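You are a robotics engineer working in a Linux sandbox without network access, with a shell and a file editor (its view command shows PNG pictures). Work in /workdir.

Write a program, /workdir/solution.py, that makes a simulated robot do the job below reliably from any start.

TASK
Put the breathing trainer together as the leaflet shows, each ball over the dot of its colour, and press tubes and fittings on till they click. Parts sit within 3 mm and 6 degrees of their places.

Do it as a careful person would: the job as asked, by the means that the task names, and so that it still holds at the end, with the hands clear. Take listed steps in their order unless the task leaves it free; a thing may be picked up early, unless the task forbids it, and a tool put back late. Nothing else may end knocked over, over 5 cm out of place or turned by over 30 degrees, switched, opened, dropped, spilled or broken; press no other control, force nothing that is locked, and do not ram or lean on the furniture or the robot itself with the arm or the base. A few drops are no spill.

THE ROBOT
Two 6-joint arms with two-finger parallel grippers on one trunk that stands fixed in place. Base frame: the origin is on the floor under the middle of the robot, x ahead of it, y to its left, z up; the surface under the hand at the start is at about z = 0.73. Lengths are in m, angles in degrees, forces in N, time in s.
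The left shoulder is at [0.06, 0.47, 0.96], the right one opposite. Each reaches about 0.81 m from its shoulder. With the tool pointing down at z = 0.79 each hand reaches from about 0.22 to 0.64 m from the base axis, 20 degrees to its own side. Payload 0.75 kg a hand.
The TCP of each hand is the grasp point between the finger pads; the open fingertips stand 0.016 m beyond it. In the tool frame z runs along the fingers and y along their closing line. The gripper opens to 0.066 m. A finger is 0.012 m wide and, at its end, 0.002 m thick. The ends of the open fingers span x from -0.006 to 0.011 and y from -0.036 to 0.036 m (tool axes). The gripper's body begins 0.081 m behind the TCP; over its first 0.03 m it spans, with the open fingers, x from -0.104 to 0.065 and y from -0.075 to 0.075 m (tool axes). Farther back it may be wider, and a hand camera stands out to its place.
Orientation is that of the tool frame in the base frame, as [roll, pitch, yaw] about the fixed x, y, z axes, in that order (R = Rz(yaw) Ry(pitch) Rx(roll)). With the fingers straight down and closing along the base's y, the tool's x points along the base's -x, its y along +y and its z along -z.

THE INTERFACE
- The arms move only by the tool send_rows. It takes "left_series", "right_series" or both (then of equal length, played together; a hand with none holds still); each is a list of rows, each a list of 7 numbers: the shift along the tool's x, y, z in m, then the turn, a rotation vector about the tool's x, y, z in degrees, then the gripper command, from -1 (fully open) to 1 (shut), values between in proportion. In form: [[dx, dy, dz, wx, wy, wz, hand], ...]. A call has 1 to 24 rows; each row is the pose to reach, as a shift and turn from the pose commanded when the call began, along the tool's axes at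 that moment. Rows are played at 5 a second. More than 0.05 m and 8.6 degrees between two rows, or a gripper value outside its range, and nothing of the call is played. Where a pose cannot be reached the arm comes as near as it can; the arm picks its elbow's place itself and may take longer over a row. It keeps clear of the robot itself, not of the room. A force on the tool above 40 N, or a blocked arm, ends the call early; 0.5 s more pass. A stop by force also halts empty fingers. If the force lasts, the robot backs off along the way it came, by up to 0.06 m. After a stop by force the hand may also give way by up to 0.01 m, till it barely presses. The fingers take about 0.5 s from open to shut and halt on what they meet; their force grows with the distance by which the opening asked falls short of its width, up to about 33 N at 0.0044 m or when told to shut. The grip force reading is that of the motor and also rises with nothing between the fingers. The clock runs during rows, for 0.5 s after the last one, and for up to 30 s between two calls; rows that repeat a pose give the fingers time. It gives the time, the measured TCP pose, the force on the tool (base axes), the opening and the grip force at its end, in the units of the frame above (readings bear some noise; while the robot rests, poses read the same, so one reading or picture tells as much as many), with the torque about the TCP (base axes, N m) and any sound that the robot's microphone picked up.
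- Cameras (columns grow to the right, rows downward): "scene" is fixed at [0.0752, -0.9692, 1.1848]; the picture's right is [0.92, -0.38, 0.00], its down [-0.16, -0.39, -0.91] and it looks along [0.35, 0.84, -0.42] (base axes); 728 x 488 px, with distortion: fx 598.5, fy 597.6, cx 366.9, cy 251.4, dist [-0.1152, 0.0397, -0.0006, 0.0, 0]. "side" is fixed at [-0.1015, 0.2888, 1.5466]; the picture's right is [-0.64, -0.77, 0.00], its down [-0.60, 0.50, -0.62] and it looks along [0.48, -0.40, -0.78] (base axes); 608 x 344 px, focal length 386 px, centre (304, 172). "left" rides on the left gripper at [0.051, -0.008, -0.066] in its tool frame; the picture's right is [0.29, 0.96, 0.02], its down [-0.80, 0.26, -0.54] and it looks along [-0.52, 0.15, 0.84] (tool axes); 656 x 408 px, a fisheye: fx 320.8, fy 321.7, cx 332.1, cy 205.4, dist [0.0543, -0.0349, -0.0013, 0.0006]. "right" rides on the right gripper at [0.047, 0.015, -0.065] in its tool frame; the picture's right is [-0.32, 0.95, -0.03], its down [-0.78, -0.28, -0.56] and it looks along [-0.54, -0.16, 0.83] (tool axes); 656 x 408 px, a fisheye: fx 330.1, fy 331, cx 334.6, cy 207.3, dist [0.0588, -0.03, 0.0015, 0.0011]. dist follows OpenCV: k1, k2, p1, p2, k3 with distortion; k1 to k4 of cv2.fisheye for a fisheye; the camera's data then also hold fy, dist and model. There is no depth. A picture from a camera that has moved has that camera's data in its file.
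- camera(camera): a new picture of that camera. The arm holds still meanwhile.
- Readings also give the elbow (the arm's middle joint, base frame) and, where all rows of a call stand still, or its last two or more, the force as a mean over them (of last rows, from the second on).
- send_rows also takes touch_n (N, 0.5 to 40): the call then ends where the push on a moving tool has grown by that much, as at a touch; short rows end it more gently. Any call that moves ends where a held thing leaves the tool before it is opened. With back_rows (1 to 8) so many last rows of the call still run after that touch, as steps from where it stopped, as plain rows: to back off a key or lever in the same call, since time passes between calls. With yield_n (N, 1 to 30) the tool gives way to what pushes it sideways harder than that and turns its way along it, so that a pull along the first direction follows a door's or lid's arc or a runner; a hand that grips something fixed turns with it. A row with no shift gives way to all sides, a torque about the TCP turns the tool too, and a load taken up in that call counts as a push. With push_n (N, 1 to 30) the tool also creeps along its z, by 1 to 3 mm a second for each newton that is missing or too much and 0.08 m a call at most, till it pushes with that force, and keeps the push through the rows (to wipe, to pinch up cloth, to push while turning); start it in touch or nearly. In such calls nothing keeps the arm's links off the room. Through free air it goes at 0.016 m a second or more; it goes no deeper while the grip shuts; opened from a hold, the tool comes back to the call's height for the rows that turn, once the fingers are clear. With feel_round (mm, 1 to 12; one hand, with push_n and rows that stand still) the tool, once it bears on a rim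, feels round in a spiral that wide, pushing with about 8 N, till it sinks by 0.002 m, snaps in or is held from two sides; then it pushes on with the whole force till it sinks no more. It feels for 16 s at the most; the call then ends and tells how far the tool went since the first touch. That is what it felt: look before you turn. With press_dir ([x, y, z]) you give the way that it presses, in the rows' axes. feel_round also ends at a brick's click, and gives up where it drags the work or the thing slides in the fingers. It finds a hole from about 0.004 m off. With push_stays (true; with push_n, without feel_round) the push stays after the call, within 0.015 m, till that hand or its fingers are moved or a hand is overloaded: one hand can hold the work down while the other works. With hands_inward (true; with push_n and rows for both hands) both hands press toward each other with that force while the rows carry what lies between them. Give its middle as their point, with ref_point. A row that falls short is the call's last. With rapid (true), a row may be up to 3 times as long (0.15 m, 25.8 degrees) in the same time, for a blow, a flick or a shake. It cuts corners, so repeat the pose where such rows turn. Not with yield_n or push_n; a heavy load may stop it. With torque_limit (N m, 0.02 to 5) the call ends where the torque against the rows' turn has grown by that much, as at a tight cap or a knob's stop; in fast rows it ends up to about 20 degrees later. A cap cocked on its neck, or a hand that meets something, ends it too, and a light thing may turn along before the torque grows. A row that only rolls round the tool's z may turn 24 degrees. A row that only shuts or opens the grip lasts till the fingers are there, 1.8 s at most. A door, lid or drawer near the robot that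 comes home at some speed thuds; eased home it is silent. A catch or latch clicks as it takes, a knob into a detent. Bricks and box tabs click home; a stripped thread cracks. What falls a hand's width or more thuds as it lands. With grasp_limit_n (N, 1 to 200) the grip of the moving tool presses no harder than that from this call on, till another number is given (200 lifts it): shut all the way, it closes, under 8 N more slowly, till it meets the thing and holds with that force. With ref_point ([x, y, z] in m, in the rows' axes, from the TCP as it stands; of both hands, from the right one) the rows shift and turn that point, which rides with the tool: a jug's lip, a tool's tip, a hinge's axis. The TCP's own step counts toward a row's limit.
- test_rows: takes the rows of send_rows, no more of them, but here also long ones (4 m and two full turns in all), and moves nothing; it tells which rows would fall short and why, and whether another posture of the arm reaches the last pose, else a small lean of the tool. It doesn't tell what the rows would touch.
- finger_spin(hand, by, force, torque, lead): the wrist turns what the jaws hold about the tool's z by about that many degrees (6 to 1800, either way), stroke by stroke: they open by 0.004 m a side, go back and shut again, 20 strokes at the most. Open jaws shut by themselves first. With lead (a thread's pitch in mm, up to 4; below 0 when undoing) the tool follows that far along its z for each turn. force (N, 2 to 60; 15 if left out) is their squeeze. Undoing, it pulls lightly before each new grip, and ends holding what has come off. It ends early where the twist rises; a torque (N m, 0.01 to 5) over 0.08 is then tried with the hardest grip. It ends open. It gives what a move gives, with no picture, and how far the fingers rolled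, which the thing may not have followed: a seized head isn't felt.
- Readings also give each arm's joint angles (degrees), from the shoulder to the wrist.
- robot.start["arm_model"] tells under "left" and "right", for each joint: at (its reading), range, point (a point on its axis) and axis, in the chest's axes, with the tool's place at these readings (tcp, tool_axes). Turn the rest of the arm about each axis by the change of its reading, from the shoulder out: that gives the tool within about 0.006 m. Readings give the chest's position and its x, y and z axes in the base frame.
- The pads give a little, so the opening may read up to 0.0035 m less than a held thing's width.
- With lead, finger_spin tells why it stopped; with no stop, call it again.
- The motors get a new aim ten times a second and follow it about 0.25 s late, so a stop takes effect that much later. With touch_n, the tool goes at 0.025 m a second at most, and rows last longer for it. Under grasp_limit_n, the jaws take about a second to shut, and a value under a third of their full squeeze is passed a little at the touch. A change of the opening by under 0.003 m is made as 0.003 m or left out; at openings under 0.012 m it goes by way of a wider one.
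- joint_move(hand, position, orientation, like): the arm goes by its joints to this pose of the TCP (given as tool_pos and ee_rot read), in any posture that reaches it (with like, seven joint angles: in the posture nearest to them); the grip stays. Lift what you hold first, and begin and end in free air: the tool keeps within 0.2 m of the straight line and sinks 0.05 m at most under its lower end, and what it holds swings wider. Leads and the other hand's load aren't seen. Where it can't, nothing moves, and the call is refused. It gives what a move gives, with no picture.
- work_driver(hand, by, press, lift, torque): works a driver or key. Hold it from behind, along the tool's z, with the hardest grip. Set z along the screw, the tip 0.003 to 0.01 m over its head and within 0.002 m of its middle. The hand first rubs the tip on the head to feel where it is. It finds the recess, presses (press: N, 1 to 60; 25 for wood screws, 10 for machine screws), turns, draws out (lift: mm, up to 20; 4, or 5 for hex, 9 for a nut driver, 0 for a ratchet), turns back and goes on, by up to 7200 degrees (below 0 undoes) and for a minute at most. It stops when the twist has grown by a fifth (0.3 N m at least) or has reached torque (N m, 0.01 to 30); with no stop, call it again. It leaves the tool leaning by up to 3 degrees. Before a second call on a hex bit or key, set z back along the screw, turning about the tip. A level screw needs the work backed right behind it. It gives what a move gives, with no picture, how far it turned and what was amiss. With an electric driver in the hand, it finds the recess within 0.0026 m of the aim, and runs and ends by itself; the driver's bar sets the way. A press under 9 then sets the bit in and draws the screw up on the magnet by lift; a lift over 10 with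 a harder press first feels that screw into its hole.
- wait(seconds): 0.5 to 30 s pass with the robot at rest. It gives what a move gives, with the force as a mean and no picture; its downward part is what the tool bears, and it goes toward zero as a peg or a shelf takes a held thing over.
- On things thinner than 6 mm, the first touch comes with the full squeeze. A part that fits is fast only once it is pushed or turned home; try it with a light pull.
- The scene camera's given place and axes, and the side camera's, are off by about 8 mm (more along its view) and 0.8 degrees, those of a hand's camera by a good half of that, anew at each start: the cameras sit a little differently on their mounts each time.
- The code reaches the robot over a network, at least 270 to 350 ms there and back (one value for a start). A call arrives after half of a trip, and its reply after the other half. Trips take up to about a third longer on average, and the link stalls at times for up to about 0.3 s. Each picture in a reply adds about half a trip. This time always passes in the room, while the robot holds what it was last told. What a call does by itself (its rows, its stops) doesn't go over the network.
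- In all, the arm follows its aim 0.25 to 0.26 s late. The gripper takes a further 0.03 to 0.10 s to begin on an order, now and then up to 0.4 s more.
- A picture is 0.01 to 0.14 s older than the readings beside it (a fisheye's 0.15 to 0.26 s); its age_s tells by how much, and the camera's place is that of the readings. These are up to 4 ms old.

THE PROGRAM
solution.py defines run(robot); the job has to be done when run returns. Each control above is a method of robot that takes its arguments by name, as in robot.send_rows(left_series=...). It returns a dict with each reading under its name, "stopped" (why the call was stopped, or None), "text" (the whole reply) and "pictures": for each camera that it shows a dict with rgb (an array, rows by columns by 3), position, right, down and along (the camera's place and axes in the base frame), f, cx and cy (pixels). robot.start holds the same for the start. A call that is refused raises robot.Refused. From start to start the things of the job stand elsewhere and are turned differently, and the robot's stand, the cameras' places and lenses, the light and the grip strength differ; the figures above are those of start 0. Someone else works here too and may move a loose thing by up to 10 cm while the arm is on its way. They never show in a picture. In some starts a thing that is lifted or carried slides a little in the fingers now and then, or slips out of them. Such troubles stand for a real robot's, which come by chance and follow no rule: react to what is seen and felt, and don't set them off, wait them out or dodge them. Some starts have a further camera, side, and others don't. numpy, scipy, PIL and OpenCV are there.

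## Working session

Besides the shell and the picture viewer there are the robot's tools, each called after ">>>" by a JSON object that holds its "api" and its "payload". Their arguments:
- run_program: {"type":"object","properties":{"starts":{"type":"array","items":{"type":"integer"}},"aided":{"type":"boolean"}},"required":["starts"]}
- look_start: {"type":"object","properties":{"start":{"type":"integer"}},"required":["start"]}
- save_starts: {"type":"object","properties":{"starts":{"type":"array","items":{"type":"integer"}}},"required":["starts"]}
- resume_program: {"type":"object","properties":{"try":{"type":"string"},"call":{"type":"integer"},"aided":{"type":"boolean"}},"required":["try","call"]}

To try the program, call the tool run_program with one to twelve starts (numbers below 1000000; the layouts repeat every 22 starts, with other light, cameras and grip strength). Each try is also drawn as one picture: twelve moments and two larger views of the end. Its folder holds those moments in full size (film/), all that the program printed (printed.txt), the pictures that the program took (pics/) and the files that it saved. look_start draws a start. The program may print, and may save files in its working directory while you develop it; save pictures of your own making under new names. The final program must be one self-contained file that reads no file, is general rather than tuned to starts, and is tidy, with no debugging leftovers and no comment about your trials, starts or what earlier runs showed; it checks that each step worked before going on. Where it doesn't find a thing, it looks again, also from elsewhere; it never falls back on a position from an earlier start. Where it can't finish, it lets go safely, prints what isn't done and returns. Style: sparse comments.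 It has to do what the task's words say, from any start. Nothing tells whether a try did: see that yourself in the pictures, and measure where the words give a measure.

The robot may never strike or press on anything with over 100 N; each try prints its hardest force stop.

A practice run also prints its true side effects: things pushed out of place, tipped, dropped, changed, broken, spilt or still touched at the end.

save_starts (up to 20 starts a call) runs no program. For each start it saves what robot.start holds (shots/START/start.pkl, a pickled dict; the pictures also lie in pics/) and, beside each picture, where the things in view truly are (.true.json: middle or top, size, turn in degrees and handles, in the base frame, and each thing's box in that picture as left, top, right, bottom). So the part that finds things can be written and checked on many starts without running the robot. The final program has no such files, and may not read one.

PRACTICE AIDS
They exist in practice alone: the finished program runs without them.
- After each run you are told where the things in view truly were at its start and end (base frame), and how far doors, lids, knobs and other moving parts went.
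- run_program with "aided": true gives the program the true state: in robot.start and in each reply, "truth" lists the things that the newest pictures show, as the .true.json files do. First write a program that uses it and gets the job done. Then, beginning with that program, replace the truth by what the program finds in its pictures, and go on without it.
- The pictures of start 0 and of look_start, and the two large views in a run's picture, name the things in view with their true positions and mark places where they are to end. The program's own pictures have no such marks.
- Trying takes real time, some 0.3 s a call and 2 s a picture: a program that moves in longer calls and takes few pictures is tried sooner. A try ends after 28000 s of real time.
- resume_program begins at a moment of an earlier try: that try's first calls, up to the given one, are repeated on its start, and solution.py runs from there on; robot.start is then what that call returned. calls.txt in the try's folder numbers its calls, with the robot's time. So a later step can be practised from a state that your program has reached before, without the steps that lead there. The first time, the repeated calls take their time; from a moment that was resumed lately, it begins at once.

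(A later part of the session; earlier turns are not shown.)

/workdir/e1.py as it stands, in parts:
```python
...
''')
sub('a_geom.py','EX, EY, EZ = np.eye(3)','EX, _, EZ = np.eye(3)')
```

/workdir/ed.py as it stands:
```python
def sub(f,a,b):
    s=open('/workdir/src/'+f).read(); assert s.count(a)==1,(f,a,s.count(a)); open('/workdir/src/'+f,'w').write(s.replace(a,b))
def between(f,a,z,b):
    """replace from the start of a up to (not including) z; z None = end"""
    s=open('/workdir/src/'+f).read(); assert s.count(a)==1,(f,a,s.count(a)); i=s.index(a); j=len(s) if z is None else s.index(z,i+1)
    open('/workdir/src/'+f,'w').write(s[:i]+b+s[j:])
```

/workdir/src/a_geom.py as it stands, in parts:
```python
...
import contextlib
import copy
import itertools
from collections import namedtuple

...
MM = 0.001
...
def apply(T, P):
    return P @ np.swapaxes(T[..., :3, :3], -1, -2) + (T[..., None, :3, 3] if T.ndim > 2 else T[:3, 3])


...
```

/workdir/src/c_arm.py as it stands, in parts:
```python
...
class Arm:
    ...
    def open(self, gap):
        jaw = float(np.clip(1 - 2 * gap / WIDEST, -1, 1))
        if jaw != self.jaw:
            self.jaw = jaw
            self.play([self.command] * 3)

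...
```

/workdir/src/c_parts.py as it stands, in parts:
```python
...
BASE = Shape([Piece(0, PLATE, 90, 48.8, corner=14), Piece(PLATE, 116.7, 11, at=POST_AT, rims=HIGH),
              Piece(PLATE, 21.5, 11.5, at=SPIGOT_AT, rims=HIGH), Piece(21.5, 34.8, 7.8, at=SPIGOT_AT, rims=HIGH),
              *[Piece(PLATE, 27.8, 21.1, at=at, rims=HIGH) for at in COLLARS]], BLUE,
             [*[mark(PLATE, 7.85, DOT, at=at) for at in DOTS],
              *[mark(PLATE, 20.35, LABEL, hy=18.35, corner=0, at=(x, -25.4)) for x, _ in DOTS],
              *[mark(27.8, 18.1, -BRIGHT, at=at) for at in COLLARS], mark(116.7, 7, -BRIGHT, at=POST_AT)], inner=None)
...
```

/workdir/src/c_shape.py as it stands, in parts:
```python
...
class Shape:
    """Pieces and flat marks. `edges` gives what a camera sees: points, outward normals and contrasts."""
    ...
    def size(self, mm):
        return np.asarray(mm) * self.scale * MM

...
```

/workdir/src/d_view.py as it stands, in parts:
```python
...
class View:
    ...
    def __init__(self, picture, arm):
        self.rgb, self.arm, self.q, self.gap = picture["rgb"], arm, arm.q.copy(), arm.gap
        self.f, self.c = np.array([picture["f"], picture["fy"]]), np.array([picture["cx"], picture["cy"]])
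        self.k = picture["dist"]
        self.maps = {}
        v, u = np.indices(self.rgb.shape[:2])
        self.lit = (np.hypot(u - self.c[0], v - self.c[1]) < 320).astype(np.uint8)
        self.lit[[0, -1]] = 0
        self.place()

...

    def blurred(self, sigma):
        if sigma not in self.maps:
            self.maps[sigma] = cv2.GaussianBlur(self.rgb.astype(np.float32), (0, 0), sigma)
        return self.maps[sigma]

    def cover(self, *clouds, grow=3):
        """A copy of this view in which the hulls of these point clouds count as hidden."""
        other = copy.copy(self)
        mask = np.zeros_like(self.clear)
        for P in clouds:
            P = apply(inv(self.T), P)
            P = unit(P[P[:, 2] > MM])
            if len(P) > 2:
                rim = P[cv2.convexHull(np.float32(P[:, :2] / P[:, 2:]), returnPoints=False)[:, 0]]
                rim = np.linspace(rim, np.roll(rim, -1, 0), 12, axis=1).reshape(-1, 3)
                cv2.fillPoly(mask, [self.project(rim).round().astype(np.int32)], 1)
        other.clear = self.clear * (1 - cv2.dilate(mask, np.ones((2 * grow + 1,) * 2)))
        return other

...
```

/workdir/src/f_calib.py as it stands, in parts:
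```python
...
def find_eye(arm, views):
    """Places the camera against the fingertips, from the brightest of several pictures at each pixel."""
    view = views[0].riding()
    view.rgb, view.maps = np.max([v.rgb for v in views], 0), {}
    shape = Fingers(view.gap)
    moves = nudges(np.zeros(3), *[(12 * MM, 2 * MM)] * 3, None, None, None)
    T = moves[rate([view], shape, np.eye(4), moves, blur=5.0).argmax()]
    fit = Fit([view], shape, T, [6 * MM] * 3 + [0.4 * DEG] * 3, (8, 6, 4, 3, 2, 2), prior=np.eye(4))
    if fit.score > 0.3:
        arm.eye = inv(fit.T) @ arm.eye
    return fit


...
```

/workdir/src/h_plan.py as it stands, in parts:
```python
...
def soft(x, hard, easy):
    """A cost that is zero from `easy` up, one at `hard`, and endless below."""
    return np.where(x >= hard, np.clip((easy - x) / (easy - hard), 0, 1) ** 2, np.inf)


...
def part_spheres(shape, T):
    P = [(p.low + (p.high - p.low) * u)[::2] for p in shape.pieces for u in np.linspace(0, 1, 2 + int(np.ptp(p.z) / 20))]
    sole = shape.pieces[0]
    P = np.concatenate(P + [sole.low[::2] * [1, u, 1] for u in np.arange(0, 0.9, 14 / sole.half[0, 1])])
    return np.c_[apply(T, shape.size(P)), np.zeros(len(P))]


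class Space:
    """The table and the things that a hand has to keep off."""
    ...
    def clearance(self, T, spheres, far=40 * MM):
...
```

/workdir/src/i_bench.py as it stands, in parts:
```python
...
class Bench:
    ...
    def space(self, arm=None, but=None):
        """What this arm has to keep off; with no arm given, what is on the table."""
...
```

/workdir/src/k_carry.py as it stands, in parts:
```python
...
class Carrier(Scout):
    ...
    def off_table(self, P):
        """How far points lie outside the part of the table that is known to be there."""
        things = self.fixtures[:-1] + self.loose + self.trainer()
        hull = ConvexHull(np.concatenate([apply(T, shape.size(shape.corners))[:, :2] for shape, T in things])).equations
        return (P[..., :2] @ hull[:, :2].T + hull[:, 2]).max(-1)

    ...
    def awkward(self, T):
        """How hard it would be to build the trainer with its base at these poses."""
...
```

```bash
cd /workdir && cat src/k_carry.py src/l_job.py
```

```text
# ---------------------------------------------------------------- picking up and putting down

Plan = namedtuple("Plan", "cost arm thing pose grip gap", defaults=[np.inf] + [None] * 5)
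SLACK = 7 * MM
GIVE = 1.5 * MM


def width_of(shape):
    return shape.size(HOLDS[shape].width)


def unseen(arm, shape, grip):
    """Cost of a grip that leaves the part's lower end out of the hand's picture, or shows a tube end on."""
    _, y, z = apply(inv(arm.eye) @ inv(grip), np.zeros(3))
    end_on = np.clip((42 * MM - norm((grip @ arm.eye)[:2, 3])) / (15 * MM), 0, 1) * (shape is TUBE)
    return 1.5 * np.clip((abs(np.arctan2(y, z)) - 24 * DEG) / (10 * DEG), 0, 1) + end_on


class Carrier(Scout):
    def options(self, arm, thing):
        """The ways in which an arm can pick a thing up, the cheapest first."""
        shape, pose = thing
        upright, space, plans = pose[2, 2] > 0.7, self.space(), []
        G, dislike = grips(shape, upright)
        flipped = pose @ shift(0, 0, shape.size(shape.height)) @ turn(0, np.pi)
        for end in [pose, flipped] if shape is TUBE and not upright else [pose]:
            T = end @ G
            lean = (angle_between(T[..., :3, 2], -EZ) / (50 * DEG)) ** 2 + (T[..., 2, 1] / 0.35) ** 2
            for S in self.shunned:
                lean += 1.5 * np.exp(-np.square((T - S) * [1.2, 1.2, 1.2, 40]).sum((-1, -2)))
            gaps = np.minimum(width_of(shape) + np.array([16, 9]) * MM, WIDEST)
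            cost = np.full((*lean.shape, 2), np.inf)
            for n, gap in enumerate(gaps):
                cost[lean < 4, n] = lean[lean < 4] + 0.5 * n + space.descent(arm, raised(T[lean < 4], GIVE), hand_spheres(gap))[0]
            for k, row in enumerate(cost + dislike[:, None, None]):
                for j in np.argsort(row.min(1))[:1 if len(likenesses(shape)) > 2 else 6]:
                    if np.isfinite(row[j].min()):
                        plans.append(Plan(row[j].min(), arm, thing, end, G[k, j], gaps[row[j].argmin()]))
        return sorted(plans, key=lambda plan: plan.cost)

    def placing(self, arm, shape, grip, goal, but=None):
        """The cheapest of the like poses in which the part can be set down: cost, the part's pose and the posture."""
        poses = goal @ likenesses(shape)
        T = poses @ grip
        cost, q = self.space(but=but).descent(arm, T, hand_spheres(width_of(shape) + SLACK - 2 * MM))
        cost += 0.3 * (angle_between(T[:, :3, 2], -EZ) / (60 * DEG)) ** 2 + 0.03 * np.nan_to_num(np.abs(q[:, 5]))
        k = cost.argmin()
        return cost[k], poses[k], q[k]

    def choose(self, things, goal):
        """The cheapest plan to bring one of these things to the goal."""
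        best = Plan()
        for plan in sorted((p for arm in self.arms for t in things for p in self.options(arm, t)), key=lambda p: p.cost):
            (shape, pose), cost = plan.thing, plan.cost + unseen(plan.arm, plan.thing[0], plan.grip)
            if cost < best.cost:
                cost += self.placing(plan.arm, shape, plan.grip, goal, pose)[0]
                best = plan._replace(cost=cost) if cost < best.cost else best
        return best

    def vantage(self, arm, hand, point):
        """The pose above a grip from which the camera has a point best in view."""
        moves = nudges(np.zeros(3), (60 * MM, 15 * MM), (60 * MM, 15 * MM), (15 * MM, 15 * MM), None, None, None)
        T = moves @ raised(hand, LIFTS[-1])
        cost = (angle_between(apply(inv(T @ arm.eye), point[None])[:, 0], SIGHT) / (14 * DEG)) ** 2
        cost += np.square(moves[:, :3, 3] / (45 * MM)).sum(1)
        cost += np.minimum(self.space().descent(arm, T, hand_spheres(WIDEST), np.array([-12, 0]) * MM)[0], 1000)
        return T[cost.argmin()] if cost.min() < 1000 else raised(hand, LIFTS[-1])

    def pick(self, plan):
        _, arm, thing, pose, grip, gap = plan
        shape = thing[0]
        self.park(self.other(arm))
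        self.shunned.append(pose @ grip)
        q = self.space().descent(arm, raised(pose @ grip, GIVE), hand_spheres(gap))[1]
        self.travel(arm, arm.solve(self.vantage(arm, pose @ grip, shape.middle(pose)), q))
        arm.open(WIDEST)
        pose = self.sight_part(self.picture(arm), shape, pose)
        arm.open(gap)
        self.travel(arm, arm.solve(raised(pose @ grip, 32 * MM)))
        pose = self.sight_part(self.picture(arm), shape, pose)
        arm.lower(raised(pose @ grip, 16 * MM), 1.5 * MM)
        for _ in range(2):
            arm.glide(pose @ grip, free=False, touch_n=9)
            miss = (arm.pose() - pose @ grip)[:3, 3]
            if not 2.2 * MM < norm(miss) < 5 * MM:
                break
        mark_('down', T=pose @ grip, arm=arm)
        if norm(miss) > 5 * MM:
            raise Trouble("something is in the way of the fingers")
        held = centred(shape, inv(arm.pose()) @ pose, grip)
        arm.open(0)
        mark_('shut', arm=arm)
        if not (0.3 if shape is MOUTHPIECE else 0.55) * width_of(shape) < arm.gap < width_of(shape) + 3 * MM:
            arm.open(gap)
            raise Trouble("the grip missed")
        arm.held, arm.looks, self.handled = (shape, held), [], True
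        self.loose = [t for t in self.loose if t is not thing]
        self.shunned.pop()
        arm.rise(40 * MM)
        self.sight_held(arm, self.picture(arm))

    def set_down(self, arm, pose, q):
        shape = arm.held[0]
        self.travel(arm, arm.solve(raised(pose @ inv(arm.held[1]), 35 * MM), q))
        self.sight_held(arm, self.picture(arm))
        arm.glide(raised(pose @ inv(arm.held[1]), 12 * MM))
        arm.glide(raised(pose @ inv(arm.held[1]), -2 * MM), free=False, touch_n=9)
        arm.release(2 * SLACK)
        arm.rise(LIFTS[-1])
        return shape, pose

    def off_table(self, P):
        """How far points lie outside the part of the table that is known to be there."""
        things = self.fixtures[:-1] + self.loose + self.trainer()
        hull = ConvexHull(np.concatenate([apply(T, shape.size(shape.corners))[:, :2] for shape, T in things])).equations
        return (P[..., :2] @ hull[:, :2].T + hull[:, 2]).max(-1)

    def free_spots(self, shape, rest):
        """Level spots on the boards and the table with room for a part that lies like this."""
        P = np.stack(np.meshgrid(np.arange(0.27, 0.56, 0.02), np.arange(-0.46, 0.34, 0.02), [0, BASE.size(6)]), -1).reshape(-1, 3)
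        rim = apply(rest, shape.size(shape.corners)) * [1, 1, 0]
        rim = rim[ConvexHull(rim[:, :2]).vertices[::2]]
        rim = np.r_[rim, (rim + np.roll(rim, 1, 0)) / 2]
        sole = np.concatenate([u * (rim + 4 * MM * unit(rim)) for u in (0.3, 0.65, 1)])
        P = P[self.off_table(P[:, None] + rim).max(1) < 0] + self.table * EZ
        room = self.space().clearance(shift(P[:, None] + sole + 8 * MM * EZ), np.zeros((1, 4)), 12 * MM)
        return P[(np.abs(room - 8 * MM) < 1.5 * MM).all(1)]

    def put_aside(self, arm, goal):
        """Sets the held part down so that a new grip can best bring it to the goal."""
        shape, grip = arm.held[0], inv(arm.held[1])
        choices = []
        for rest, cost in [(np.eye(4), 0.3), *[(rest, 0) for rest in lying(shape, 0)[:1]]]:
            for yaw in [0] if rest[2, 2] > 0.7 and len(likenesses(shape)) > 2 else range(0, 360, 30):
                T = turn(2, yaw * DEG) @ rest
                spots = sorted(self.free_spots(shape, T), key=lambda p: abs(norm((p - arm.shoulder[:3, 3])[:2]) - 0.42))
                for spot in spots[:9:4] + spots[20:150:40]:
                    more, pose, q = self.placing(arm, shape, grip, shift(spot) @ T)
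                    choices.append((cost + more, pose, q))
        best = np.inf, None
        for cost, pose, q in sorted(choices, key=lambda c: c[0])[:24]:
            if cost < best[0]:
                cost += min(self.choose([(shape, pose)], goal).cost, 20)
                best = (cost, pose, q) if cost < best[0] else best
        mark_('aside', cost=best[0])
        if best[1] is None:
            raise Trouble("there is no place to put the part down")
        self.park(self.other(arm))
        self.loose.append(self.set_down(arm, *best[1:]))

    def fetch(self, shape, goal):
        """Gets a part into a hand that can bring it to the goal, by way of a new grip if need be; gives that arm."""
        for limit in (3.5, 5, np.inf):
            things = [t for t in self.loose if t[0] is shape]
            if not things:
                raise Trouble("the part is not in sight")
            plan = self.choose(things, goal)
            mark_('choose', cost=plan.cost)
            if plan.cost < limit:
                self.pick(plan)
                return plan.arm
            plan = min((p for arm in self.arms for t in things for p in self.options(arm, t)), key=lambda p: p.cost, default=None)
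            if not plan:
                break
            self.pick(plan)
            self.put_aside(plan.arm, goal)
        raise Trouble("no hand can get at the part")

    def awkward(self, T):
        """How hard it would be to build the trainer with its base at these poses."""
        left, right = (arm.shoulder[:2, 3] for arm in self.arms)
        collars = apply(T, BASE.size(np.c_[COLLARS, [0] * 3]))[..., :2]
        fittings = apply(T, BASE.size([(*SPIGOT_AT, 0), (0, POST_AT[1], 0)]))[..., :2]
        far = np.maximum(norm(collars - left, axis=-1).max(-1), norm(fittings - right, axis=-1).max(-1))
        near = np.minimum(collars[..., 0].min(-1), fittings[..., 0].min(-1))
        return ((np.maximum(far - 0.57, 0) / 0.06) ** 2 + (np.maximum(0.29 - near, 0) / 0.04) ** 2
                + (np.maximum(np.abs(wrap(yaw_of(T) - 40 * DEG)) - 20 * DEG, 0) / (30 * DEG)) ** 2)

    def base_spots(self):
        """Free places for the base and their costs, the best first."""
        x, y, yaw = (a.ravel() for a in np.meshgrid(np.arange(0.28, 0.52, 0.01), np.arange(-0.26, 0.1, 0.01), np.arange(-70, 151, 10) * DEG))
        T = shift(np.c_[x, y, np.full(len(x), self.table)]) @ turn(2, yaw)
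        cost = self.awkward(T) + soft(-self.off_table(apply(T, BASE.size(BASE.pieces[0].low[::4]))).max(1), -10 * MM, 0)
        ok = np.isfinite(cost)
        spheres = part_spheres(Shape(BASE.pieces[:1]), np.eye(4))
        cost[ok] += soft(Space(0, self.fixtures + self.loose).clearance(T[ok], spheres), 6 * MM, 25 * MM)
        order = np.argsort(cost)[:np.isfinite(cost).sum()]
        keep = np.unique(np.r_[np.arange(40), np.geomspace(40, 3000, 80)].astype(int))
        return T[order[keep[keep < len(order)]]], cost[order[keep[keep < len(order)]]]

    def shift_base(self):
        """Carries the base by its post to where both hands can work on it, unless it is well enough where it is."""
        spots, costs = self.base_spots()
        best = self.awkward(self.base) - 0.7, None, None, None
        space = Space(self.table, self.fixtures + self.loose)
        for plan in (p for arm in self.arms for p in self.options(arm, (BASE, self.base)) if len(spots)):
            cost, Q = space.descent(plan.arm, np.r_[[self.base], spots] @ plan.grip, hand_spheres(plan.gap))
            halfway = plan.arm.pose((Q[0] + Q[1:]) / 2) @ inv(plan.grip)
            total = plan.cost + costs + cost[1:] + soft(-angle_between(halfway[:, :3, 2], EZ), -35 * DEG, -4 * DEG)
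            if total.min() < best[0]:
                best = total.min(), plan, spots[total.argmin()], Q[1 + total.argmin()]
        _, plan, spot, q = best
        mark_('shift', now=self.awkward(self.base), then=best[0], T0=self.base, T=spot)
        if plan:
            self.pick(plan)
            try:
                self.set_down(plan.arm, spot, q)
            finally:
                self.base = self.on_table(plan.arm.pose() @ inv(plan.grip))
                self.put_down_here(plan.arm)
            self.find_base(plan.arm)
        self.settled = self.awkward(self.base)

    def put_down_here(self, arm):
        if arm.held:
            lowest = apply(arm.pose(), part_spheres(*arm.held)[:, :3])[:, 2].min()
            arm.glide(raised(arm.pose(), self.table - lowest), free=False, touch_n=9)
            arm.release(2 * SLACK)
            arm.rise(LIFTS[-1])


def centred(shape, held, grip):
    """The part's pose in the hand once the closing fingers have centred and squared it."""
    depth = HOLDS[shape].depth * MM
    at = apply(held @ grip, -depth * EZ)
    return shift(at * [1, 0, 1]) @ turn(1, to_twist(held @ grip)[4]) @ shift(0, 0, depth) @ inv(grip)


# ---------------------------------------------------------------- the job

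# A part's place on the base, how far above it the part first meets the trainer, and whether it has to click.
Step = namedtuple("Step", "name shape home entry clicks")

# Where to try a part, along and across the arm's reach; a hand that bears down slides outward.
PECKS = np.array([(-0.5, 0), (-1.8, 0), (-0.8, 2), (-0.8, -2), (1.5, 0), (-3.2, 1.5), (-3.2, -1.5)]) * MM


def leaflet(colours):
    def step(name, shape, at, z, entry, clicks=True):
        return Step(name, shape, shift(BASE.size([*at, z])), BASE.size(entry), clicks)

    return [*[step(f"seat for the {name} ball", SEAT, at, 18, 8, False) for name, at in zip(colours, COLLARS)],
            *[step(f"tube for the {name} ball", TUBE, at, 18, 22) for name, at in zip(colours, COLLARS)],
            *[step(f"{name} ball", BALLS[name], at, 37.7, 79, False) for name, at in zip(colours, COLLARS)],
            step("head", HEAD, (-1.2, 20), 110, 9), step("filter", FILTER, SPIGOT_AT, 26, 9),
            step("neck", NECK, SPIGOT_AT, 52.8, 11.3), step("mouthpiece", MOUTHPIECE, SPIGOT_AT, 111.8, 10)]


def last_held(step):
    """Where on the base the hand lets go of the part: a ball at the top of its tube."""
    return raised(step.home, step.entry * isinstance(step.shape, Ball))


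class Job(Carrier):
    def approach(self, arm, step, joint):
        """Brings the held part over its place; gives the pose on the base in which it is to go there."""
        for _ in range(3):
            held = arm.held[1]
            cost, pose, q = self.placing(arm, step.shape, inv(held), self.base @ last_held(step))
            if not np.isfinite(cost):
                self.put_aside(arm, self.base @ last_held(step))
                raise Trouble("the place is out of reach with this grip")
            goal = inv(self.base) @ pose
            self.park(self.other(arm))
            self.travel(arm, arm.solve(raised(pose @ inv(held), joint[2] - last_held(step)[2, 3] + 40 * MM), q))
            self.align(arm, joint, 1)
            if norm(to_twist(arm.held[1] @ inv(held))[3:]) < 6 * DEG or isinstance(step.shape, Ball):
                break
        return goal

    def insert(self, arm, step):
        """Puts the held part in its place, presses it home if it has to click, and lets go."""
        joint, clicks = raised(step.home, step.entry)[:3, 3], self.clicks()
        goal = self.approach(arm, step, joint)
        gap = arm.gap

        def hand(height, offset=(0, 0)):
            T = raised(self.base @ goal @ inv(arm.held[1]), height)
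            return shift(arm.outward(T[:3, 3], *offset)) @ T

        if isinstance(step.shape, Ball):
            arm.lower(hand(14 * MM), 3 * MM)
            self.align(arm, joint, 1)
            arm.lower(hand(0), 1.5 * MM)
        else:
            arm.lower(hand(step.entry + 9 * MM), 3 * MM)
            for k, offset in enumerate(PECKS):
                self.align(arm, joint, 2 + (k == 1) - (step.shape in (SEAT, FILTER) and k < 2))
                arm.lower(hand(step.entry + 2.5 * MM, offset), 0.8 * MM)
                mark_('peck', k=k, shape=step.shape, home=step.home, T=hand(0, offset), arm=arm)
                if arm.sink(hand(0, offset), arm.held[1][:3, 3]) < min(6 * MM, step.entry - 3.5 * MM) or self.clicks() > clicks:
                    break
                mark_('stuck', k=k, shape=step.shape, home=step.home, T=hand(0, offset), arm=arm)
                arm.rise(step.entry + 10 * MM - (arm.pose() - hand(0))[2, 3])
                if k == len(PECKS) - 1 or arm.gap < gap - 1.3 * MM:
                    self.put_aside(arm, self.base @ goal)
                    raise Trouble("the part does not go on")
            mark_('sunk', k=k, shape=step.shape, home=step.home, T=hand(0, offset), arm=arm)
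            for k in range(3 * step.clicks):
                if k:
                    self.align(arm, joint, 2)
                    if norm(to_twist(inv(arm.pose()) @ hand(0))[3:]) > 6 * DEG:
                        break
                    arm.glide(hand(0), speed=0.015, free=False)
                    arm.sway(hand(0), arm.held[1][:3, 3], 1.5 * MM, 5)
                if self.clicks() > clicks or arm.press(arm.held[1][:3, 3]):
                    break
        mark_('let', k=0, shape=step.shape, home=step.home, T=hand(0), arm=arm)
        arm.release(SLACK)
        arm.rise(LIFTS[-1])

    def thumb(self, step):
        """Presses a part that stands in its place home with the fingertips, a tube from inside; true if it clicked."""
        shape = step.shape
        gap, depth = (12 * MM, 13 * MM) if shape is TUBE else (0, 0)
        spins = np.arange(90, 450, 180 if shape is MOUTHPIECE else 15) * DEG
        top = self.base @ raised(step.home, shape.size(shape.height) - depth)
        T = top @ turn(2, spins)[:, None] @ turn(1, np.pi + np.arange(-40, 41, 10) * DEG)
        choices = []
        for arm in self.arms:
            cost, q = self.space().descent(arm, T, hand_spheres(gap))
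            cost += (angle_between(T[..., :3, 2], -EZ) / (20 * DEG)) ** 2
            best = np.unravel_index(cost.argmin(), cost.shape)
            choices.append((cost[best], arm, inv(self.base) @ T[best], q[best]))
        cost, arm, hand, q = min(choices, key=lambda c: c[0])
        if not np.isfinite(cost):
            raise Trouble("no hand can press the part home")
        self.fitted.append((shape, raised(step.home, MM)))
        try:
            self.park(self.other(arm))
            self.travel(arm, arm.solve(raised(self.base @ hand, LIFTS[-1]), q))
            arm.open(WIDEST)
            fit = self.sight_trainer(self.picture(arm), self.base)
        finally:
            self.fitted.pop()
        self.base = fit.T if fit else self.base
        arm.open(gap)
        arm.lower(raised(self.base @ hand, 30 * MM), 1.5 * MM)
        met = 3 * MM < arm.sink(raised(self.base @ hand, -10 * MM), np.zeros(3), radii=()) < 20 * MM
        clicked = met and arm.press(np.zeros(3))
        mark_('let', k=9, shape=step.shape, home=step.home, T=self.base @ hand, arm=arm)
        arm.open(0)
        arm.rise(LIFTS[-1])
        return clicked

    def holder(self):
        return next((arm for arm in self.arms if arm.held), None)

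    def back_off(self):
        for arm in self.arms * 2:
            if self.space().clearance(arm.pose(), hand_spheres(arm.gap)) < 25 * MM:
                arm.rise(45 * MM)

    def search(self, step, attempt, point):
        """Looks the table over anew, and closely round a point; true if the part turns out to stand in its place."""
        arm = self.arms[step.shape in STOCK["right"]]
        views = self.overview(arm, 0.01 * min(attempt, 4))
        views += self.look_round(arm, np.r_[point[:2], self.table], 0.28, self.dice.normal((0.2, 0), 0.3, (2, 2)))
        if step.shape not in self.take_stock(views, STOCK[arm.side], AREAS[arm.side]):
            return False
        if self.handled and self.at_home(arm, step.shape, step.home):
            return True
        other = self.other(arm)
        self.take_stock(views + self.overview(other, 0.01 * min(attempt, 4)), [step.shape], TABLE)
        return False

    def regain(self, step, attempt):
        """Gets its bearings after something went wrong; true if the part turns out to stand in its place."""
        arm = self.holder() or min(self.arms, key=lambda a: a.pose()[2, 3])
        point = arm.pose()[:3, 3]
        self.back_off()
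        self.find_base(self.other(arm) if arm.held else arm)
        if not arm.held and self.search(step, attempt, point):
            return True
        astray = self.awkward(self.base) > self.settled + 2 and self.unfitted(HEAD)
        if arm.held and (astray or attempt % 3 == 0):
            self.put_aside(arm, self.base @ last_held(step))
        if astray:
            self.shift_base()
        return False

    def fit(self, step):
        problem, clicks, self.handled = None, self.clicks(), False
        for attempt in range(8):
            try:
                mark_('attempt', job=self, name=step.name, attempt=attempt, problem=problem)
                if step.clicks and self.clicks() > clicks:
                    if self.holder():
                        self.holder().release(SLACK)
                    return self.back_off()
                if not attempt or not self.regain(step, attempt):
                    arm = self.holder() or self.fetch(step.shape, self.base @ last_held(step))
                    self.insert(arm, step)
                    if not step.clicks and not self.at_home(arm, step.shape, step.home):
                        raise Trouble("it does not show in its place")
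                if not step.clicks or self.clicks() > clicks or self.thumb(step):
                    return
                raise Trouble("it does not click")
            except (Trouble, self.robot.Refused) as error:
                problem = error
        raise Trouble(problem)

    def prepare(self):
        """Surveys the table and brings the base within reach; gives the colours of its dots."""
        for attempt in range(4):
            try:
                colours = self.survey(0.03 * bool(attempt))
                mark_('survey', job=self)
                self.shift_base()
                return colours
            except (Trouble, self.robot.Refused) as error:
                problem = error
                mark_('note', text=str(error))
                self.let_go()
        raise Trouble(problem)

    def let_go(self):
        """Sets down whatever a hand still holds and lifts the hands off the table."""
        for arm in self.arms:
            with contextlib.suppress(Trouble, self.robot.Refused):
                if arm.held and arm.held[0] is not BASE:
                    self.put_aside(arm, self.base)
            with contextlib.suppress(Trouble, self.robot.Refused):
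                self.put_down_here(arm)
                self.back_off()


def run(robot):
    job = Job(robot)
    steps = leaflet(COLOURS)
    try:
        steps = leaflet(job.prepare())
        for step in steps:
            job.fit(step)
            job.fitted.append((step.shape, step.home))
        print("The trainer is put together.")
    except Trouble as problem:
        print(f"Not fitted: {', '.join(step.name for step in steps[len(job.fitted):])} ({problem}).")
        job.let_go()
    for arm in job.arms:
        with contextlib.suppress(Trouble, robot.Refused):
            job.park(arm)
```

```bash
cd /workdir && cat dev/log.py dev/core.py ed.py mk.sh; ls runs | tail -14; free -m; df -h /workdir | tail -1; cat /sys/fs/cgroup/memory.max /sys/fs/cgroup/memory.events /sys/fs/cgroup/memory.peak 2>/dev/null; dmesg 2>/dev/null | tail
```

```text
import os as _os, pickle as _pk, time as _time, traceback as _tb
np.set_printoptions(precision=2, suppress=True, linewidth=200)
LOG = []; STATE = globals().get("STATE", {}); _LAST = [0]
def name_of(shape):
    return next((k for k, v in [*globals().items(), *BALLS.items(), ('B0', BOARDS[0]), ('B1', BOARDS[1]), ('U0', UNSEEN[0][0]), ('U1', UNSEEN[1][0])] if v is shape), None)
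def shape_of(n): return {'B0': BOARDS[0], 'B1': BOARDS[1], 'U0': UNSEEN[0][0], 'U1': UNSEEN[1][0], **BALLS, **globals()}[n]
class Logged:
    def __init__(s, r): s._r = r; s.start = dict(r.start, **STATE.get("start", {})); s.Refused = r.Refused; LOG.append(dict(n='start', kw={}, r=dict(s.start))); s.truth = r.start.get('truth')
    def __getattr__(s, n):
        def call(**kw):
            if len(LOG) > 3200: raise KeyError('too long')
            try: r = getattr(s._r, n)(**kw)
            except s.Refused as e:
                LOG.append(dict(n=n, kw=kw, refused=str(e))); raise
            LOG.append(dict(n=n, kw=kw, r=dict(r)))
            if r.get('pictures'):
                _os.makedirs('mine', exist_ok=True); LOG[-1]['r']['pictures'] = {}; _LAST[0] = len(LOG) - 1
                for k, p in r['pictures'].items():
                    f = 'mine/%04d_%s.png' % (len(LOG) - 1, k); cv2.imwrite(f, np.ascontiguousarray(p['rgb'][..., ::-1])); LOG[-1]['r']['pictures'][k] = dict(p, rgb=f)
            if r.get('truth'): s.truth = r['truth']
            return r
        return call
_vi = View.__init__
def _vinit(s, *a): _vi(s, *a); s.index = _LAST[0]
View.__init__ = _vinit
_names = lambda things: [(name_of(s), T) for s, T in things]
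_ARM = ('eye', 'offset', 'flex', 'root', 'tip', 'heading', 'friction', 'doubt', 'jaw', 'command', 'clicks')
def mark_(n, **kw):
    if 'shape' in kw: kw['shape'] = name_of(kw['shape'])
    for k in ('loose', 'fitted'):
        if k in kw: kw[k] = _names(kw[k])
    if 'arm' in kw:
        a = kw.pop('arm'); kw.update(side=a.side, pose=a.pose(), gap=a.gap, cal={k: a.__dict__[k] for k in _ARM[:5]}, command=a.command.copy(), q=a.q.copy(), held=a.held and a.held[1], force=a.force)
    if 'job' in kw:
        j = kw.pop('job'); kw.update(table=j.table, base=j.base, things={k: _names(j.__dict__[k]) for k in ('fixtures', 'loose', 'fitted')},
            arms=[copy.deepcopy(dict({k: a.__dict__[k] for k in _ARM}, held=a.held and _names([a.held])[0])) for a in j.arms])
    if kw.get('problem') is not None:
        kw['where'] = [f.name for f in _tb.extract_tb(kw['problem'].__traceback__)][1:]; kw['problem'] = str(kw['problem'])
    LOG.append(dict(n='mark', what=n, scale=Shape.scale, **kw))
    if n == 'attempt':
        dump()
        if STATE.get('name') == kw['name'] and kw['attempt'] < STATE['attempt']: raise Trouble('resumed')
def dump(): _pk.dump(LOG, open('log.pkl', 'wb'))
if STATE:
    def _survey(j):
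        Shape.scale, j.table, j.base = STATE['scale'], STATE['table'], STATE['base']
        for k in ('fixtures', 'loose'): j.__dict__[k] = [(shape_of(s), T) for s, T in STATE['things'][k]]
        for a, d in zip(j.arms, STATE['arms']): a.__dict__.update(d); a.held = a.held and (shape_of(a.held[0]), a.held[1])
        j.settled = j.awkward(j.base); return list(COLOURS)
    Job.prepare = _survey; _fit = Job.fit
    def _fit2(j, step):
        k = len(j.fitted) - len(STATE['things']['fitted'])
        if 0 <= k < STATE.get('count', 99): _fit(j, step)
    Job.fit = _fit2
_run = run
def run(robot):
    try: _run(Logged(robot))
    except Exception: _tb.print_exc(limit=-3)
    dump()
import pickle,glob,sys,time,os
SRC='/workdir/src/'
for _f in open(SRC+'order.txt').read().split(): exec(compile(open(SRC+_f).read(),SRC+_f,'exec'))
np.set_printoptions(precision=2,suppress=True,linewidth=200)
class Stub:
    def __init__(s,start): s.start=start
def readlog(run):
    run=os.path.basename(sorted(glob.glob('/workdir/runs/*'+str(run)))[-1]); L=pickle.load(open('/workdir/runs/%s/log.pkl'%run,'rb')); L[0]['run']=run
    for e in L:
        if run<'018' and 'scale' in e: e['scale']*=168/180
    return L
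def pic(L,i):
    s=L[i]['kw']['camera']; p=L[i]['r']['pictures'][s]
    return dict(p,rgb=cv2.imread('/workdir/runs/%s/%s'%(L[0]['run'],p['rgb']))[...,::-1].copy()) if isinstance(p['rgb'],str) else p
def shape_of(n): return BALLS.get(n) or globals()[n]
def view_at(L,i):
    """the last picture before mark i, with that mark's calibration"""
    m=L[i]; a=Arm(Stub(L[0]['r']),m['side']); a.__dict__.update(m['cal']); Shape.scale=m['scale']
    while L[i]['n']!='camera' or L[i]['kw']['camera']!=a.side: i-=1
    j=i
    while 't' not in L[j].get('r',{}) or L[j]['n']=='camera': j-=1
    a.note(L[j]['r']); v=View(pic(L,i),a); v.i=i; v.truth=L[i]['r'].get('truth'); return v
def load(run):
    L=readlog(run); rb=Stub(L[0]['r']); arms={s:Arm(rb,s) for s in('left','right')}; views=[]; tag=None
    for s,a in arms.items(): v=View(rb.start['pictures'][s],a); v.tag='start'; v.truth=rb.start.get('truth'); v.i=0; views.append(v)
    for i,e in enumerate(L[1:]):
        if e['n']=='mark': tag=e['what']
        elif 't' in e.get('r',{}):
            for a in arms.values(): a.note(e['r'])
        elif e['n']=='camera' and e['kw']['camera'] in arms:
            s=e['kw']['camera']; v=View(pic(L,i+1),arms[s]); v.tag=tag; v.truth=e['r'].get('truth'); v.i=i+1; views.append(v)
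    return arms,views,L
def draw(v,things,k=1,crop=None,gain=True,mask=False):
    im=v.rgb[...,::-1].astype('f'); im=np.clip(im*(230/np.percentile(im,98) if gain else 1),0,255).astype('u1')
    if mask: im[v.clear==0]=im[v.clear==0]//2+np.array([60,0,0],'u1')
    im=cv2.resize(im,None,fx=k,fy=k,interpolation=cv2.INTER_CUBIC); c=None
    for shape,T in things:
        P,X,step,con=outline(v,shape,T); o,w,seen=measure(v,X,step,con,2); uv=(v.project(X)+.5)*k-.5; c=uv.mean(0) if c is None else c
        for u,o,w,s in zip(uv,o,w,seen):
            if s: cv2.circle(im,tuple(int(round(a)) for a in u),0 if k<2 else 1,(0,255,255) if w>0 and abs(o)<1 else (0,0,255),-1)
    if crop: im=cv2.getRectSubPix(im,(crop,crop) if np.isscalar(crop) else crop,tuple(float(round(a)) for a in c))
    return im
def sheet(ims,cols,out='/workdir/tmp/a.png'):
    ims=list(ims); ims+=[ims[0]*0]*(-len(ims)%cols); cv2.imwrite(out,np.vstack([np.hstack(ims[i:i+cols]) for i in range(0,len(ims),cols)]))
def prepared(run,n=99):
    arms,views,L=load(run); A=list(arms.values()); f='/workdir/runs/%s/cal.pkl'%run
    if os.path.exists(f):
        st,table,B,Shape.scale=pickle.load(open(f,'rb'))
        for a,d in zip(A,st): a.__dict__.update(d)
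    else:
        Shape.scale=0.965
        for a in A: find_eye(a,[v for v in views if v.arm is a and v.gap>.064][:6])
        for v in views: v.place()
        S=[]
        for v in views[:n]:
            q=sight_base(v,.73)
            if q: S.append(Sighting(v,q))
        table,B=calibrate(A,S); print(run,[int(s.epoch) for s in S],B[:3,3],Shape.scale)
        pickle.dump(([{k:a.__dict__[k] for k in('eye','offset','flex','root','tip')} for a in A],table,B,Shape.scale),open(f,'wb'))
    for v in views: v.place()
    return arms,views,L,table,B
KINDS={'ball seat':SEAT,'clear tube':TUBE,'red ball':BALLS['red'],'yellow ball':BALLS['yellow'],'green ball':BALLS['green'],'trainer head':HEAD,'round filter':FILTER,'ribbed neck':NECK,'flat mouthpiece':MOUTHPIECE}
def truths(L,name):
    out=[]
    for e in L:
        for t in e.get('r',{}).get('truth') or []:
            if t['name']==name and not any(norm(np.subtract(t['centre'],o['centre']))<.004 for o in out): out.append(t)
    return out
def mark_(*a,**k): pass
_SH={'B0':BOARDS[0],'B1':BOARDS[1],'U0':UNSEEN[0][0],'U1':UNSEEN[1][0]}
def shape_of(n): return BALLS.get(n) or _SH.get(n) or globals()[n]
def name_of(shape): return next((k for k,v in [*_SH.items(),*BALLS.items(),*globals().items()] if v is shape and k not in('shape','sh','s')),None)
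def job_at(L,i):
    """a Job in the state of mark i (survey or attempt)"""
    m=L[i]; j=Job(Stub(L[0]['r'])); Shape.scale,j.table,j.base=m['scale'],m['table'],m['base']
    for k in m['things']: j.__dict__[k]=[(shape_of(s),T) for s,T in m['things'][k]]
    k=i
    while 't' not in L[k].get('r',{}) or L[k]['n']=='camera': k-=1
    for a,d in zip(j.arms,m['arms']): a.note(L[k]['r']); a.__dict__.update(d); a.held=a.held and (shape_of(a.held[0]),a.held[1])
    return j
def views_in(L,j,lo,hi):
    out=[]
    for i in range(lo,hi):
        e=L[i]
        if e['n']=='camera' and e['kw']['camera'] in('left','right'):
            a=j.arms[e['kw']['camera']=='right']; v=View(pic(L,i),a); v.i=v.index=i; v.truth=e['r'].get('truth'); out.append(v)
        elif 't' in e.get('r',{}):
            for a in j.arms: a.note(e['r'])
    return out
def marks(L,*what): return [i for i,e in enumerate(L) if e['n']=='mark' and e['what'] in what]
def mm(p): return '(%s)'%','.join('%.0f'%(1000*a) for a in p)
def told(sh,T): return '%s%s t%d y%d'%(name_of(sh),mm(sh.middle(T)),angle_between(T[:3,2],EZ)/DEG,(yaw_of(T) if T[2,2]>.7 else np.arctan2(T[1,2],T[0,2]))/DEG)
def surveys(): return sorted(os.path.basename(os.path.dirname(f)) for f in glob.glob('/workdir/runs/*/log.pkl') if '/009_' in f or os.path.basename(os.path.dirname(f))>'018')
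def survey_of(run):
    """views, table, base, fixtures, log up to the survey's end"""
    if run<'018':
        arms,views,L,table,B=prepared(run); return views,table,B,find_fixtures([v.without([(BASE,B)]) for v in views],table),L
    L=readlog(run); k=marks(L,'survey')
    if not k or k[0]<20: return None
    j=job_at(L,k[0]); return views_in(L,j,1,k[0]),j.table,j.base,j.fixtures,L[:k[0]]
NM={v:k for k,v in KINDS.items()}; NM[BASE]='breathing trainer base'
def true_at(L,i,shape,p):
    while 'r' not in L[i]: i-=1
    c=[t for t in L[i]['r'].get('truth') or [] if t['name']==NM[shape]]
    return min(c,key=lambda t:norm(p-t['centre'])) if c else None
def gauge(L):
    """rigid move from the calibrated frame to the true one"""
    A,B=[],[]
    for i in marks(L,'sight','base'):
        m=L[i]; sh=shape_of(m['shape']); Shape.scale=m['scale']; p=sh.middle(m['T'])+(HEAD.size(4.9)*EZ if sh is HEAD else 0)*0; t=true_at(L,i,sh,p)
        if t and m['score']>.4 and norm(p-t['centre'])<.012: A.append(p); B.append(t['centre'])
    if not A: return np.eye(4)
    A,B=np.array(A),np.array(B); c=shift(A.mean(0))
    x=least_squares(lambda x:np.r_[(apply(c@from_twist(x)@inv(c),A)-B).ravel()*1000,x[3:]/.01],np.zeros(6),loss='soft_l1').x
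    return c@from_twist(x)@inv(c)
def runs(*pats): return sorted(os.path.basename(os.path.dirname(f)) for p in pats for f in glob.glob('/workdir/runs/%s*/log.pkl'%p))
def sub(f,a,b):
    s=open('/workdir/src/'+f).read(); assert s.count(a)==1,(f,a,s.count(a)); open('/workdir/src/'+f,'w').write(s.replace(a,b))
def between(f,a,z,b):
    """replace from the start of a up to (not including) z; z None = end"""
    s=open('/workdir/src/'+f).read(); assert s.count(a)==1,(f,a,s.count(a)); i=s.index(a); j=len(s) if z is None else s.index(z,i+1)
    open('/workdir/src/'+f,'w').write(s[:i]+b+s[j:])
#!/bin/bash
cd /workdir; (cd src; cat $(cat order.txt)) > solution.py; for f in "$@"; do cat dev/$f.py >> solution.py; done; python -c "import ast;ast.parse(open('/workdir/solution.py').read())"
019_start236
019_start237
020_start238
020_start239
020_start240
020_start241
020_start242
020_start243
020_start244
020_start245
020_start246
020_start247
020_start250
020_start253
               total        used        free      shared  buff/cache   available
Mem:            3984         361        3346          13         511        3623
Swap:              0           0           0
/dev/vda        252G  4.9G   77G   6% /
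```

```bash
cd /workdir/dev && python - <<'E'
s=open('mem.py').read()
s=s.replace("print(rss(),marks","""View.index=0
import tracemalloc,atexit
PK={}
def wrap_(f,n):
    def g(*a,**k):
        c=tracemalloc.get_traced_memory()[0]; tracemalloc.reset_peak(); t=time.process_time(); r=f(*a,**k); p=tracemalloc.get_traced_memory()[1]
        key=(n,sys._getframe(1).f_code.co_name); o=PK.get(key,(0,0,0)); PK[key]=max(o[0],(p-c)>>20),max(o[1],c>>20),o[2]+time.process_time()-t; return r
    return g
if len(sys.argv)>3:
    tracemalloc.start()
    for n in 'scan rate postures'.split(): globals()[n]=wrap_(globals()[n],n)
    Space.clearance=wrap_(Space.clearance,'clearance'); Carrier.off_table=wrap_(Carrier.off_table,'off_table')
    atexit.register(lambda:[print(k,v) for k,v in PK.items()])
print(rss(),marks""")
open('mem.py','w').write(s)
E
OMP_NUM_THREADS=1 python mem.py 020_start241 200 t
```

```text
(111, 112) [88]
1 wait (114, 114) 0
4 joint_move (126, 135) 0
31 wait (145, 158) 1
61 joint_move (247, 247) 15
90 joint_move (463, 849) 74
end (463, 849) 83
('clearance', 'passable') (1, 109, 0.2582009449999987)
('clearance', 'viewpoint') (16, 109, 0.4111233340000098)
('off_table', 'base_spots') (393, 15, 0.43847734700000274)
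('clearance', 'base_spots') (411, 4, 1.578949866000002)
('clearance', 'descent') (4, 36, 4.296219995000399)
```

```bash
cd /workdir && python - <<'E'
from ed import *
sub('a_geom.py','import copy\n','import copy\nimport functools\n')
sub('d_view.py','        self.maps = {}\n','')
between('d_view.py','    def blurred(self, sigma):','    def cover(','''    @functools.lru_cache(16)
    def blurred(self, sigma):
        return cv2.GaussianBlur(self.rgb.astype(np.float32), (0, 0), sigma)

''')
sub('f_calib.py','view.rgb, view.maps = np.max([v.rgb for v in views], 0), {}','view.rgb = np.max([v.rgb for v in views], 0)')
between('k_carry.py','        cost = self.awkward(T) + soft(-self.off_table','        order = np.argsort(cost)','''        spheres, space = part_spheres(Shape(BASE.pieces[:1]), np.eye(4)), Space(0, self.fixtures + self.loose)
        cost = self.awkward(T)
        for k in np.array_split(np.arange(len(T)), 24):
            cost[k] += soft(-self.off_table(apply(T[k], BASE.size(BASE.pieces[0].low[::4]))).max(1), -10 * MM, 0)
            ok = k[np.isfinite(cost[k])]
            cost[ok] += soft(space.clearance(T[ok], spheres), 6 * MM, 25 * MM)
''')
E
grep -n "maps" src/*.py dev/*.py | head; cd dev; OMP_NUM_THREADS=1 python mem.py 020_start241 1200
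```

```text
(111, 112) [88]
1 wait (114, 114) 0
4 joint_move (126, 135) 0
31 wait (144, 158) 1
61 joint_move (240, 240) 5
90 joint_move (308, 406) 34
The trainer is put together.
```

```bash
cd /workdir/dev && cat rep.py | head -50; python rep.py 020_start240 xx | cut -c1-260 | tail -30
```

```text
# python rep.py RUN [kinds|all|brief] [lo hi]
from core import *
np.set_printoptions(precision=1)
def tw(A,B,sh): return '%s %s'%((sh.middle(A)-sh.middle(B))*1000,to_twist(A@inv(B))[3:]/DEG)
def mm(p): return '(%s)'%','.join('%.0f'%(1000*a) for a in p)
def pose(n,T): return '%s%s t%d y%d'%(n,mm(shape_of(n).middle(T)),angle_between(T[:3,2],EZ)/DEG,(yaw_of(T) if T[2,2]>.7 else np.arctan2(T[1,2],T[0,2]))/DEG)
L=readlog(sys.argv[1]); want=sys.argv[2].split(',') if len(sys.argv)>2 and sys.argv[2]!='all' else None; lo,hi=map(int,sys.argv[3:5]) if len(sys.argv)>4 else (0,1e9)
known=[]
for i,e in enumerate(L):
    tr=e.get('r',{}).get('truth'); out=[]
    for t in [t for t in tr or [] if 'tilt' in t]:
        if not any(o['name']==t['name'] and norm(np.subtract(o['centre'],t['centre']))<.003 and abs(o['tilt']-t['tilt'])<4 for o in known):
            out.append('%s%s t%d y%d'%(t['name'].split()[-1] if 'ball' not in t['name'][1:] else t['name'].split()[0],mm(t['centre']),t['tilt'],t['yaw'])); known.append(t)
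    if not lo<=i<=hi: continue
    if out and want and 'truth' in want: print(i,'  TRUTH',e['n'],' '.join(out))
    if want and 'calls' in want and e['n']!='mark' and 'r' in e and 't' in e['r']:
        s=e['kw'].get('hand') or ('left' if 'left_series' in e['kw'] else 'right' if 'right_series' in e['kw'] else None)
        if s: print(i,'  ',e['n'],s[0],mm(e['r'][s+'_tool_pos']),'gap %.1f'%(e['r'][s+'_finger_gap']*1000),np.array(e['r'][s+'_ft_force']),e['r'].get('heard') or '')
    if 'refused' in e: print(i,'REFUSED',e['refused'][:150])
    if e.get('r',{}).get('stopped'): print(i,'STOPPED',e['r']['stopped'][:90])
    if e.get('r',{}).get('heard') and 'snap' not in str(e['r']['heard']): print(i,'HEARD',e['r']['heard'])
    if e['n']!='mark': continue
    w=e['what']; Shape.scale=e.get('scale',1)
    if want and w not in want and 'marks' not in want and not (w=='attempt' and e['attempt']) and w!='note': continue
    if w in('sight','base','held','home'): print(i,w,e['side'][0],e['shape'],'%.2f'%e['score'],e.get('seen',''),tw(e['T'],e['T0'],shape_of(e['shape'])),pose(e['shape'],e['T']) if w=='sight' else '')
    elif w=='joint': print(i,w,e['side'][0],e['shape'],tw(e['T'],e['T0'],shape_of(e['shape'])),' '.join('%d/%d'%tuple(t) for t in e['tally']))
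    elif w=='down': print(i,w,(e['pose']-e['T'])[:3,3]*1000,'lean %d'%(angle_between(e['pose'][:3,2],-EZ)/DEG))
    elif w=='shut': print(i,w,'%.1f'%(e['gap']*1000))
    elif w in('peck','stuck','sunk','let'): print(i,w,e['k'],e['shape'],(e['pose']-e['T'])[:3,3]*1000,'lean %d'%(angle_between(e['pose'][:3,2],-EZ)/DEG))
    elif w=='force': print(i,w,e['F'],e['force'],e['off']*1000,e['clicks'])
    elif w=='attempt': print(i,w,e['name'],e['attempt'],e['problem'],e.get('where',''))
    elif w=='stock': print(i,w,'; '.join(pose(*t) for t in e['loose']))
    elif w=='survey': print(i,w,pose('BASE',e['base']),'table %.4f scale %.3f'%(e['table'],e['scale']))
    elif w=='shift': print(i,w,'%.1f %.1f'%(e['now'],e['then']),e['T'] is not None and pose('BASE',e['T']))
    elif w=='note': print(i,w,e['text'])
    elif w in('choose','aside'): print(i,w,'%.1f'%e['cost'])
105 STOPPED stopped in row 6 (right hand): the held thing left the tool; the commanded pose is now the
106 note the part slipped out of the fingers
341 attempt seat for the green ball 1 the part is no longer there ['fetch', 'pick', 'sight_part']
980 attempt mouthpiece 1 no hand can get at the part ['fetch']
1029 attempt mouthpiece 2 no hand can get at the part ['fetch']
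1075 attempt mouthpiece 3 no hand can get at the part ['fetch']
1121 attempt mouthpiece 4 no hand can get at the part ['fetch']
1167 attempt mouthpiece 5 no hand can get at the part ['fetch']
1213 attempt mouthpiece 6 no hand can get at the part ['fetch']
1259 attempt mouthpiece 7 no hand can get at the part ['fetch']
```

```bash
cd /workdir/dev; cat sv.py; python rep.py 020_start240 marks,truth 80 130 | cut -c1-420; python rep.py 020_start240 marks,truth 975 1035 | cut -c1-300
```

```text
# python sv.py [p] RUN:MARK ...  full views with the mark's fit
from core import *
ims=[]; plain=False
for a in sys.argv[1:]:
    if a in 'pd': plain=a=='p'; continue
    r,i=a.split(':'); L=readlog(r); i=int(i); m=L[i]
    if m['n']=='camera':
        im=pic(L,i)['rgb'][...,::-1].astype('f'); ims.append(cv2.resize(np.clip(im*230/np.percentile(im,98),0,255).astype('u1'),(656,408))); continue
    v=view_at(L,i)
    if m['what']=='held': v=v.riding()
    ims.append(draw(v,[] if plain else [(shape_of(m['shape']),m['T'])],1))
sheet(ims,2)
87 stock NECK(308,-336,743) t90 y101; MOUTHPIECE(264,-256,736) t99 y95; HEAD(474,-284,743) t0 y90; FILTER(313,-392,751) t0 y0
88 stock yellow(322,151,744) t0 y0; SEAT(264,304,737) t1 y0; red(299,198,744) t0 y0; SEAT(465,105,744) t0 y0; SEAT(357,189,743) t0 y0; green(328,299,738) t0 y0; TUBE(586,249,745) t90 y147; TUBE(386,295,749) t94 y105; TUBE(521,240,750) t89 y90; NECK(308,-336,743) t90 y101; MOUTHPIECE(264,-256,736) t99 y95; HEAD(474,-284,743) t0 y90; FILTER(313,-392,751) t0 y0
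89 survey BASE(480,-56,784) t0 y-127 table 0.7291 scale 0.936
90 shift 29.5 1.1 BASE(340,-30,784) t0 y20
95 sight r BASE 0.74 141.0 [-0.5 -0.2 -0.1] [ 0.  -0.1 -0.3] BASE(480,-56,784) t0 y-127
102 down [-0.7  1.2  0.1] lean 30
104 shut 19.7
105 STOPPED stopped in row 6 (right hand): the held thing left the tool; the commanded pose is now the
106 note the part slipped out of the fingers
975 let 0 NECK [0.5 0.  0.3] lean 61
978 attempt mouthpiece 0 None 
979 choose inf
980 attempt mouthpiece 1 no hand can get at the part ['fetch']
985 base l BASE 0.55 337.0 [-1.8 -0.1 -0.7] [-0.1 -0.  -0.3] 
986 base l BASE 0.12 518.0 [0.1 0.6 0.1] [-0.  -0.  -2.1] 
987 base l BASE 0.14 310.0 [ 1.1 -1.5  0.1] [ 0.1  0.  -2. ] 
988 base l BASE 0.11 518.0 [4.2 2.6 0.1] [0.  0.  2.6] 
989 base l BASE 0.17 448.0 [-1.1 -1.8 -0.9] [ 0.1  0.  -2. ] 
990 base l BASE 0.55 337.0 [ 0.2 -1.   0.2] [-0.2 -0.  -1.9] 
991 base l BASE 0.26 337.0 [-13.5  -7.   -0.8] [-0.2 -0.1 -2. ] 
1027 stock MOUTHPIECE(264,-256,735) t99 y95
1028 choose inf
1029 attempt mouthpiece 2 no hand can get at the part ['fetch']
1033 base r BASE 0.63 451.0 [ 0.1 -0.4 -0. ] [ 0.1 -0.   0.3] 
1034 base r BASE 0.63 451.0 [-0.9  1.8  0.1] [-0.1 -0.1 -1.6] 
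1035 base r BASE 0.32 412.0 [ 0.1  3.1 -0.5] [-0.1 -0.  -1.5] 
```

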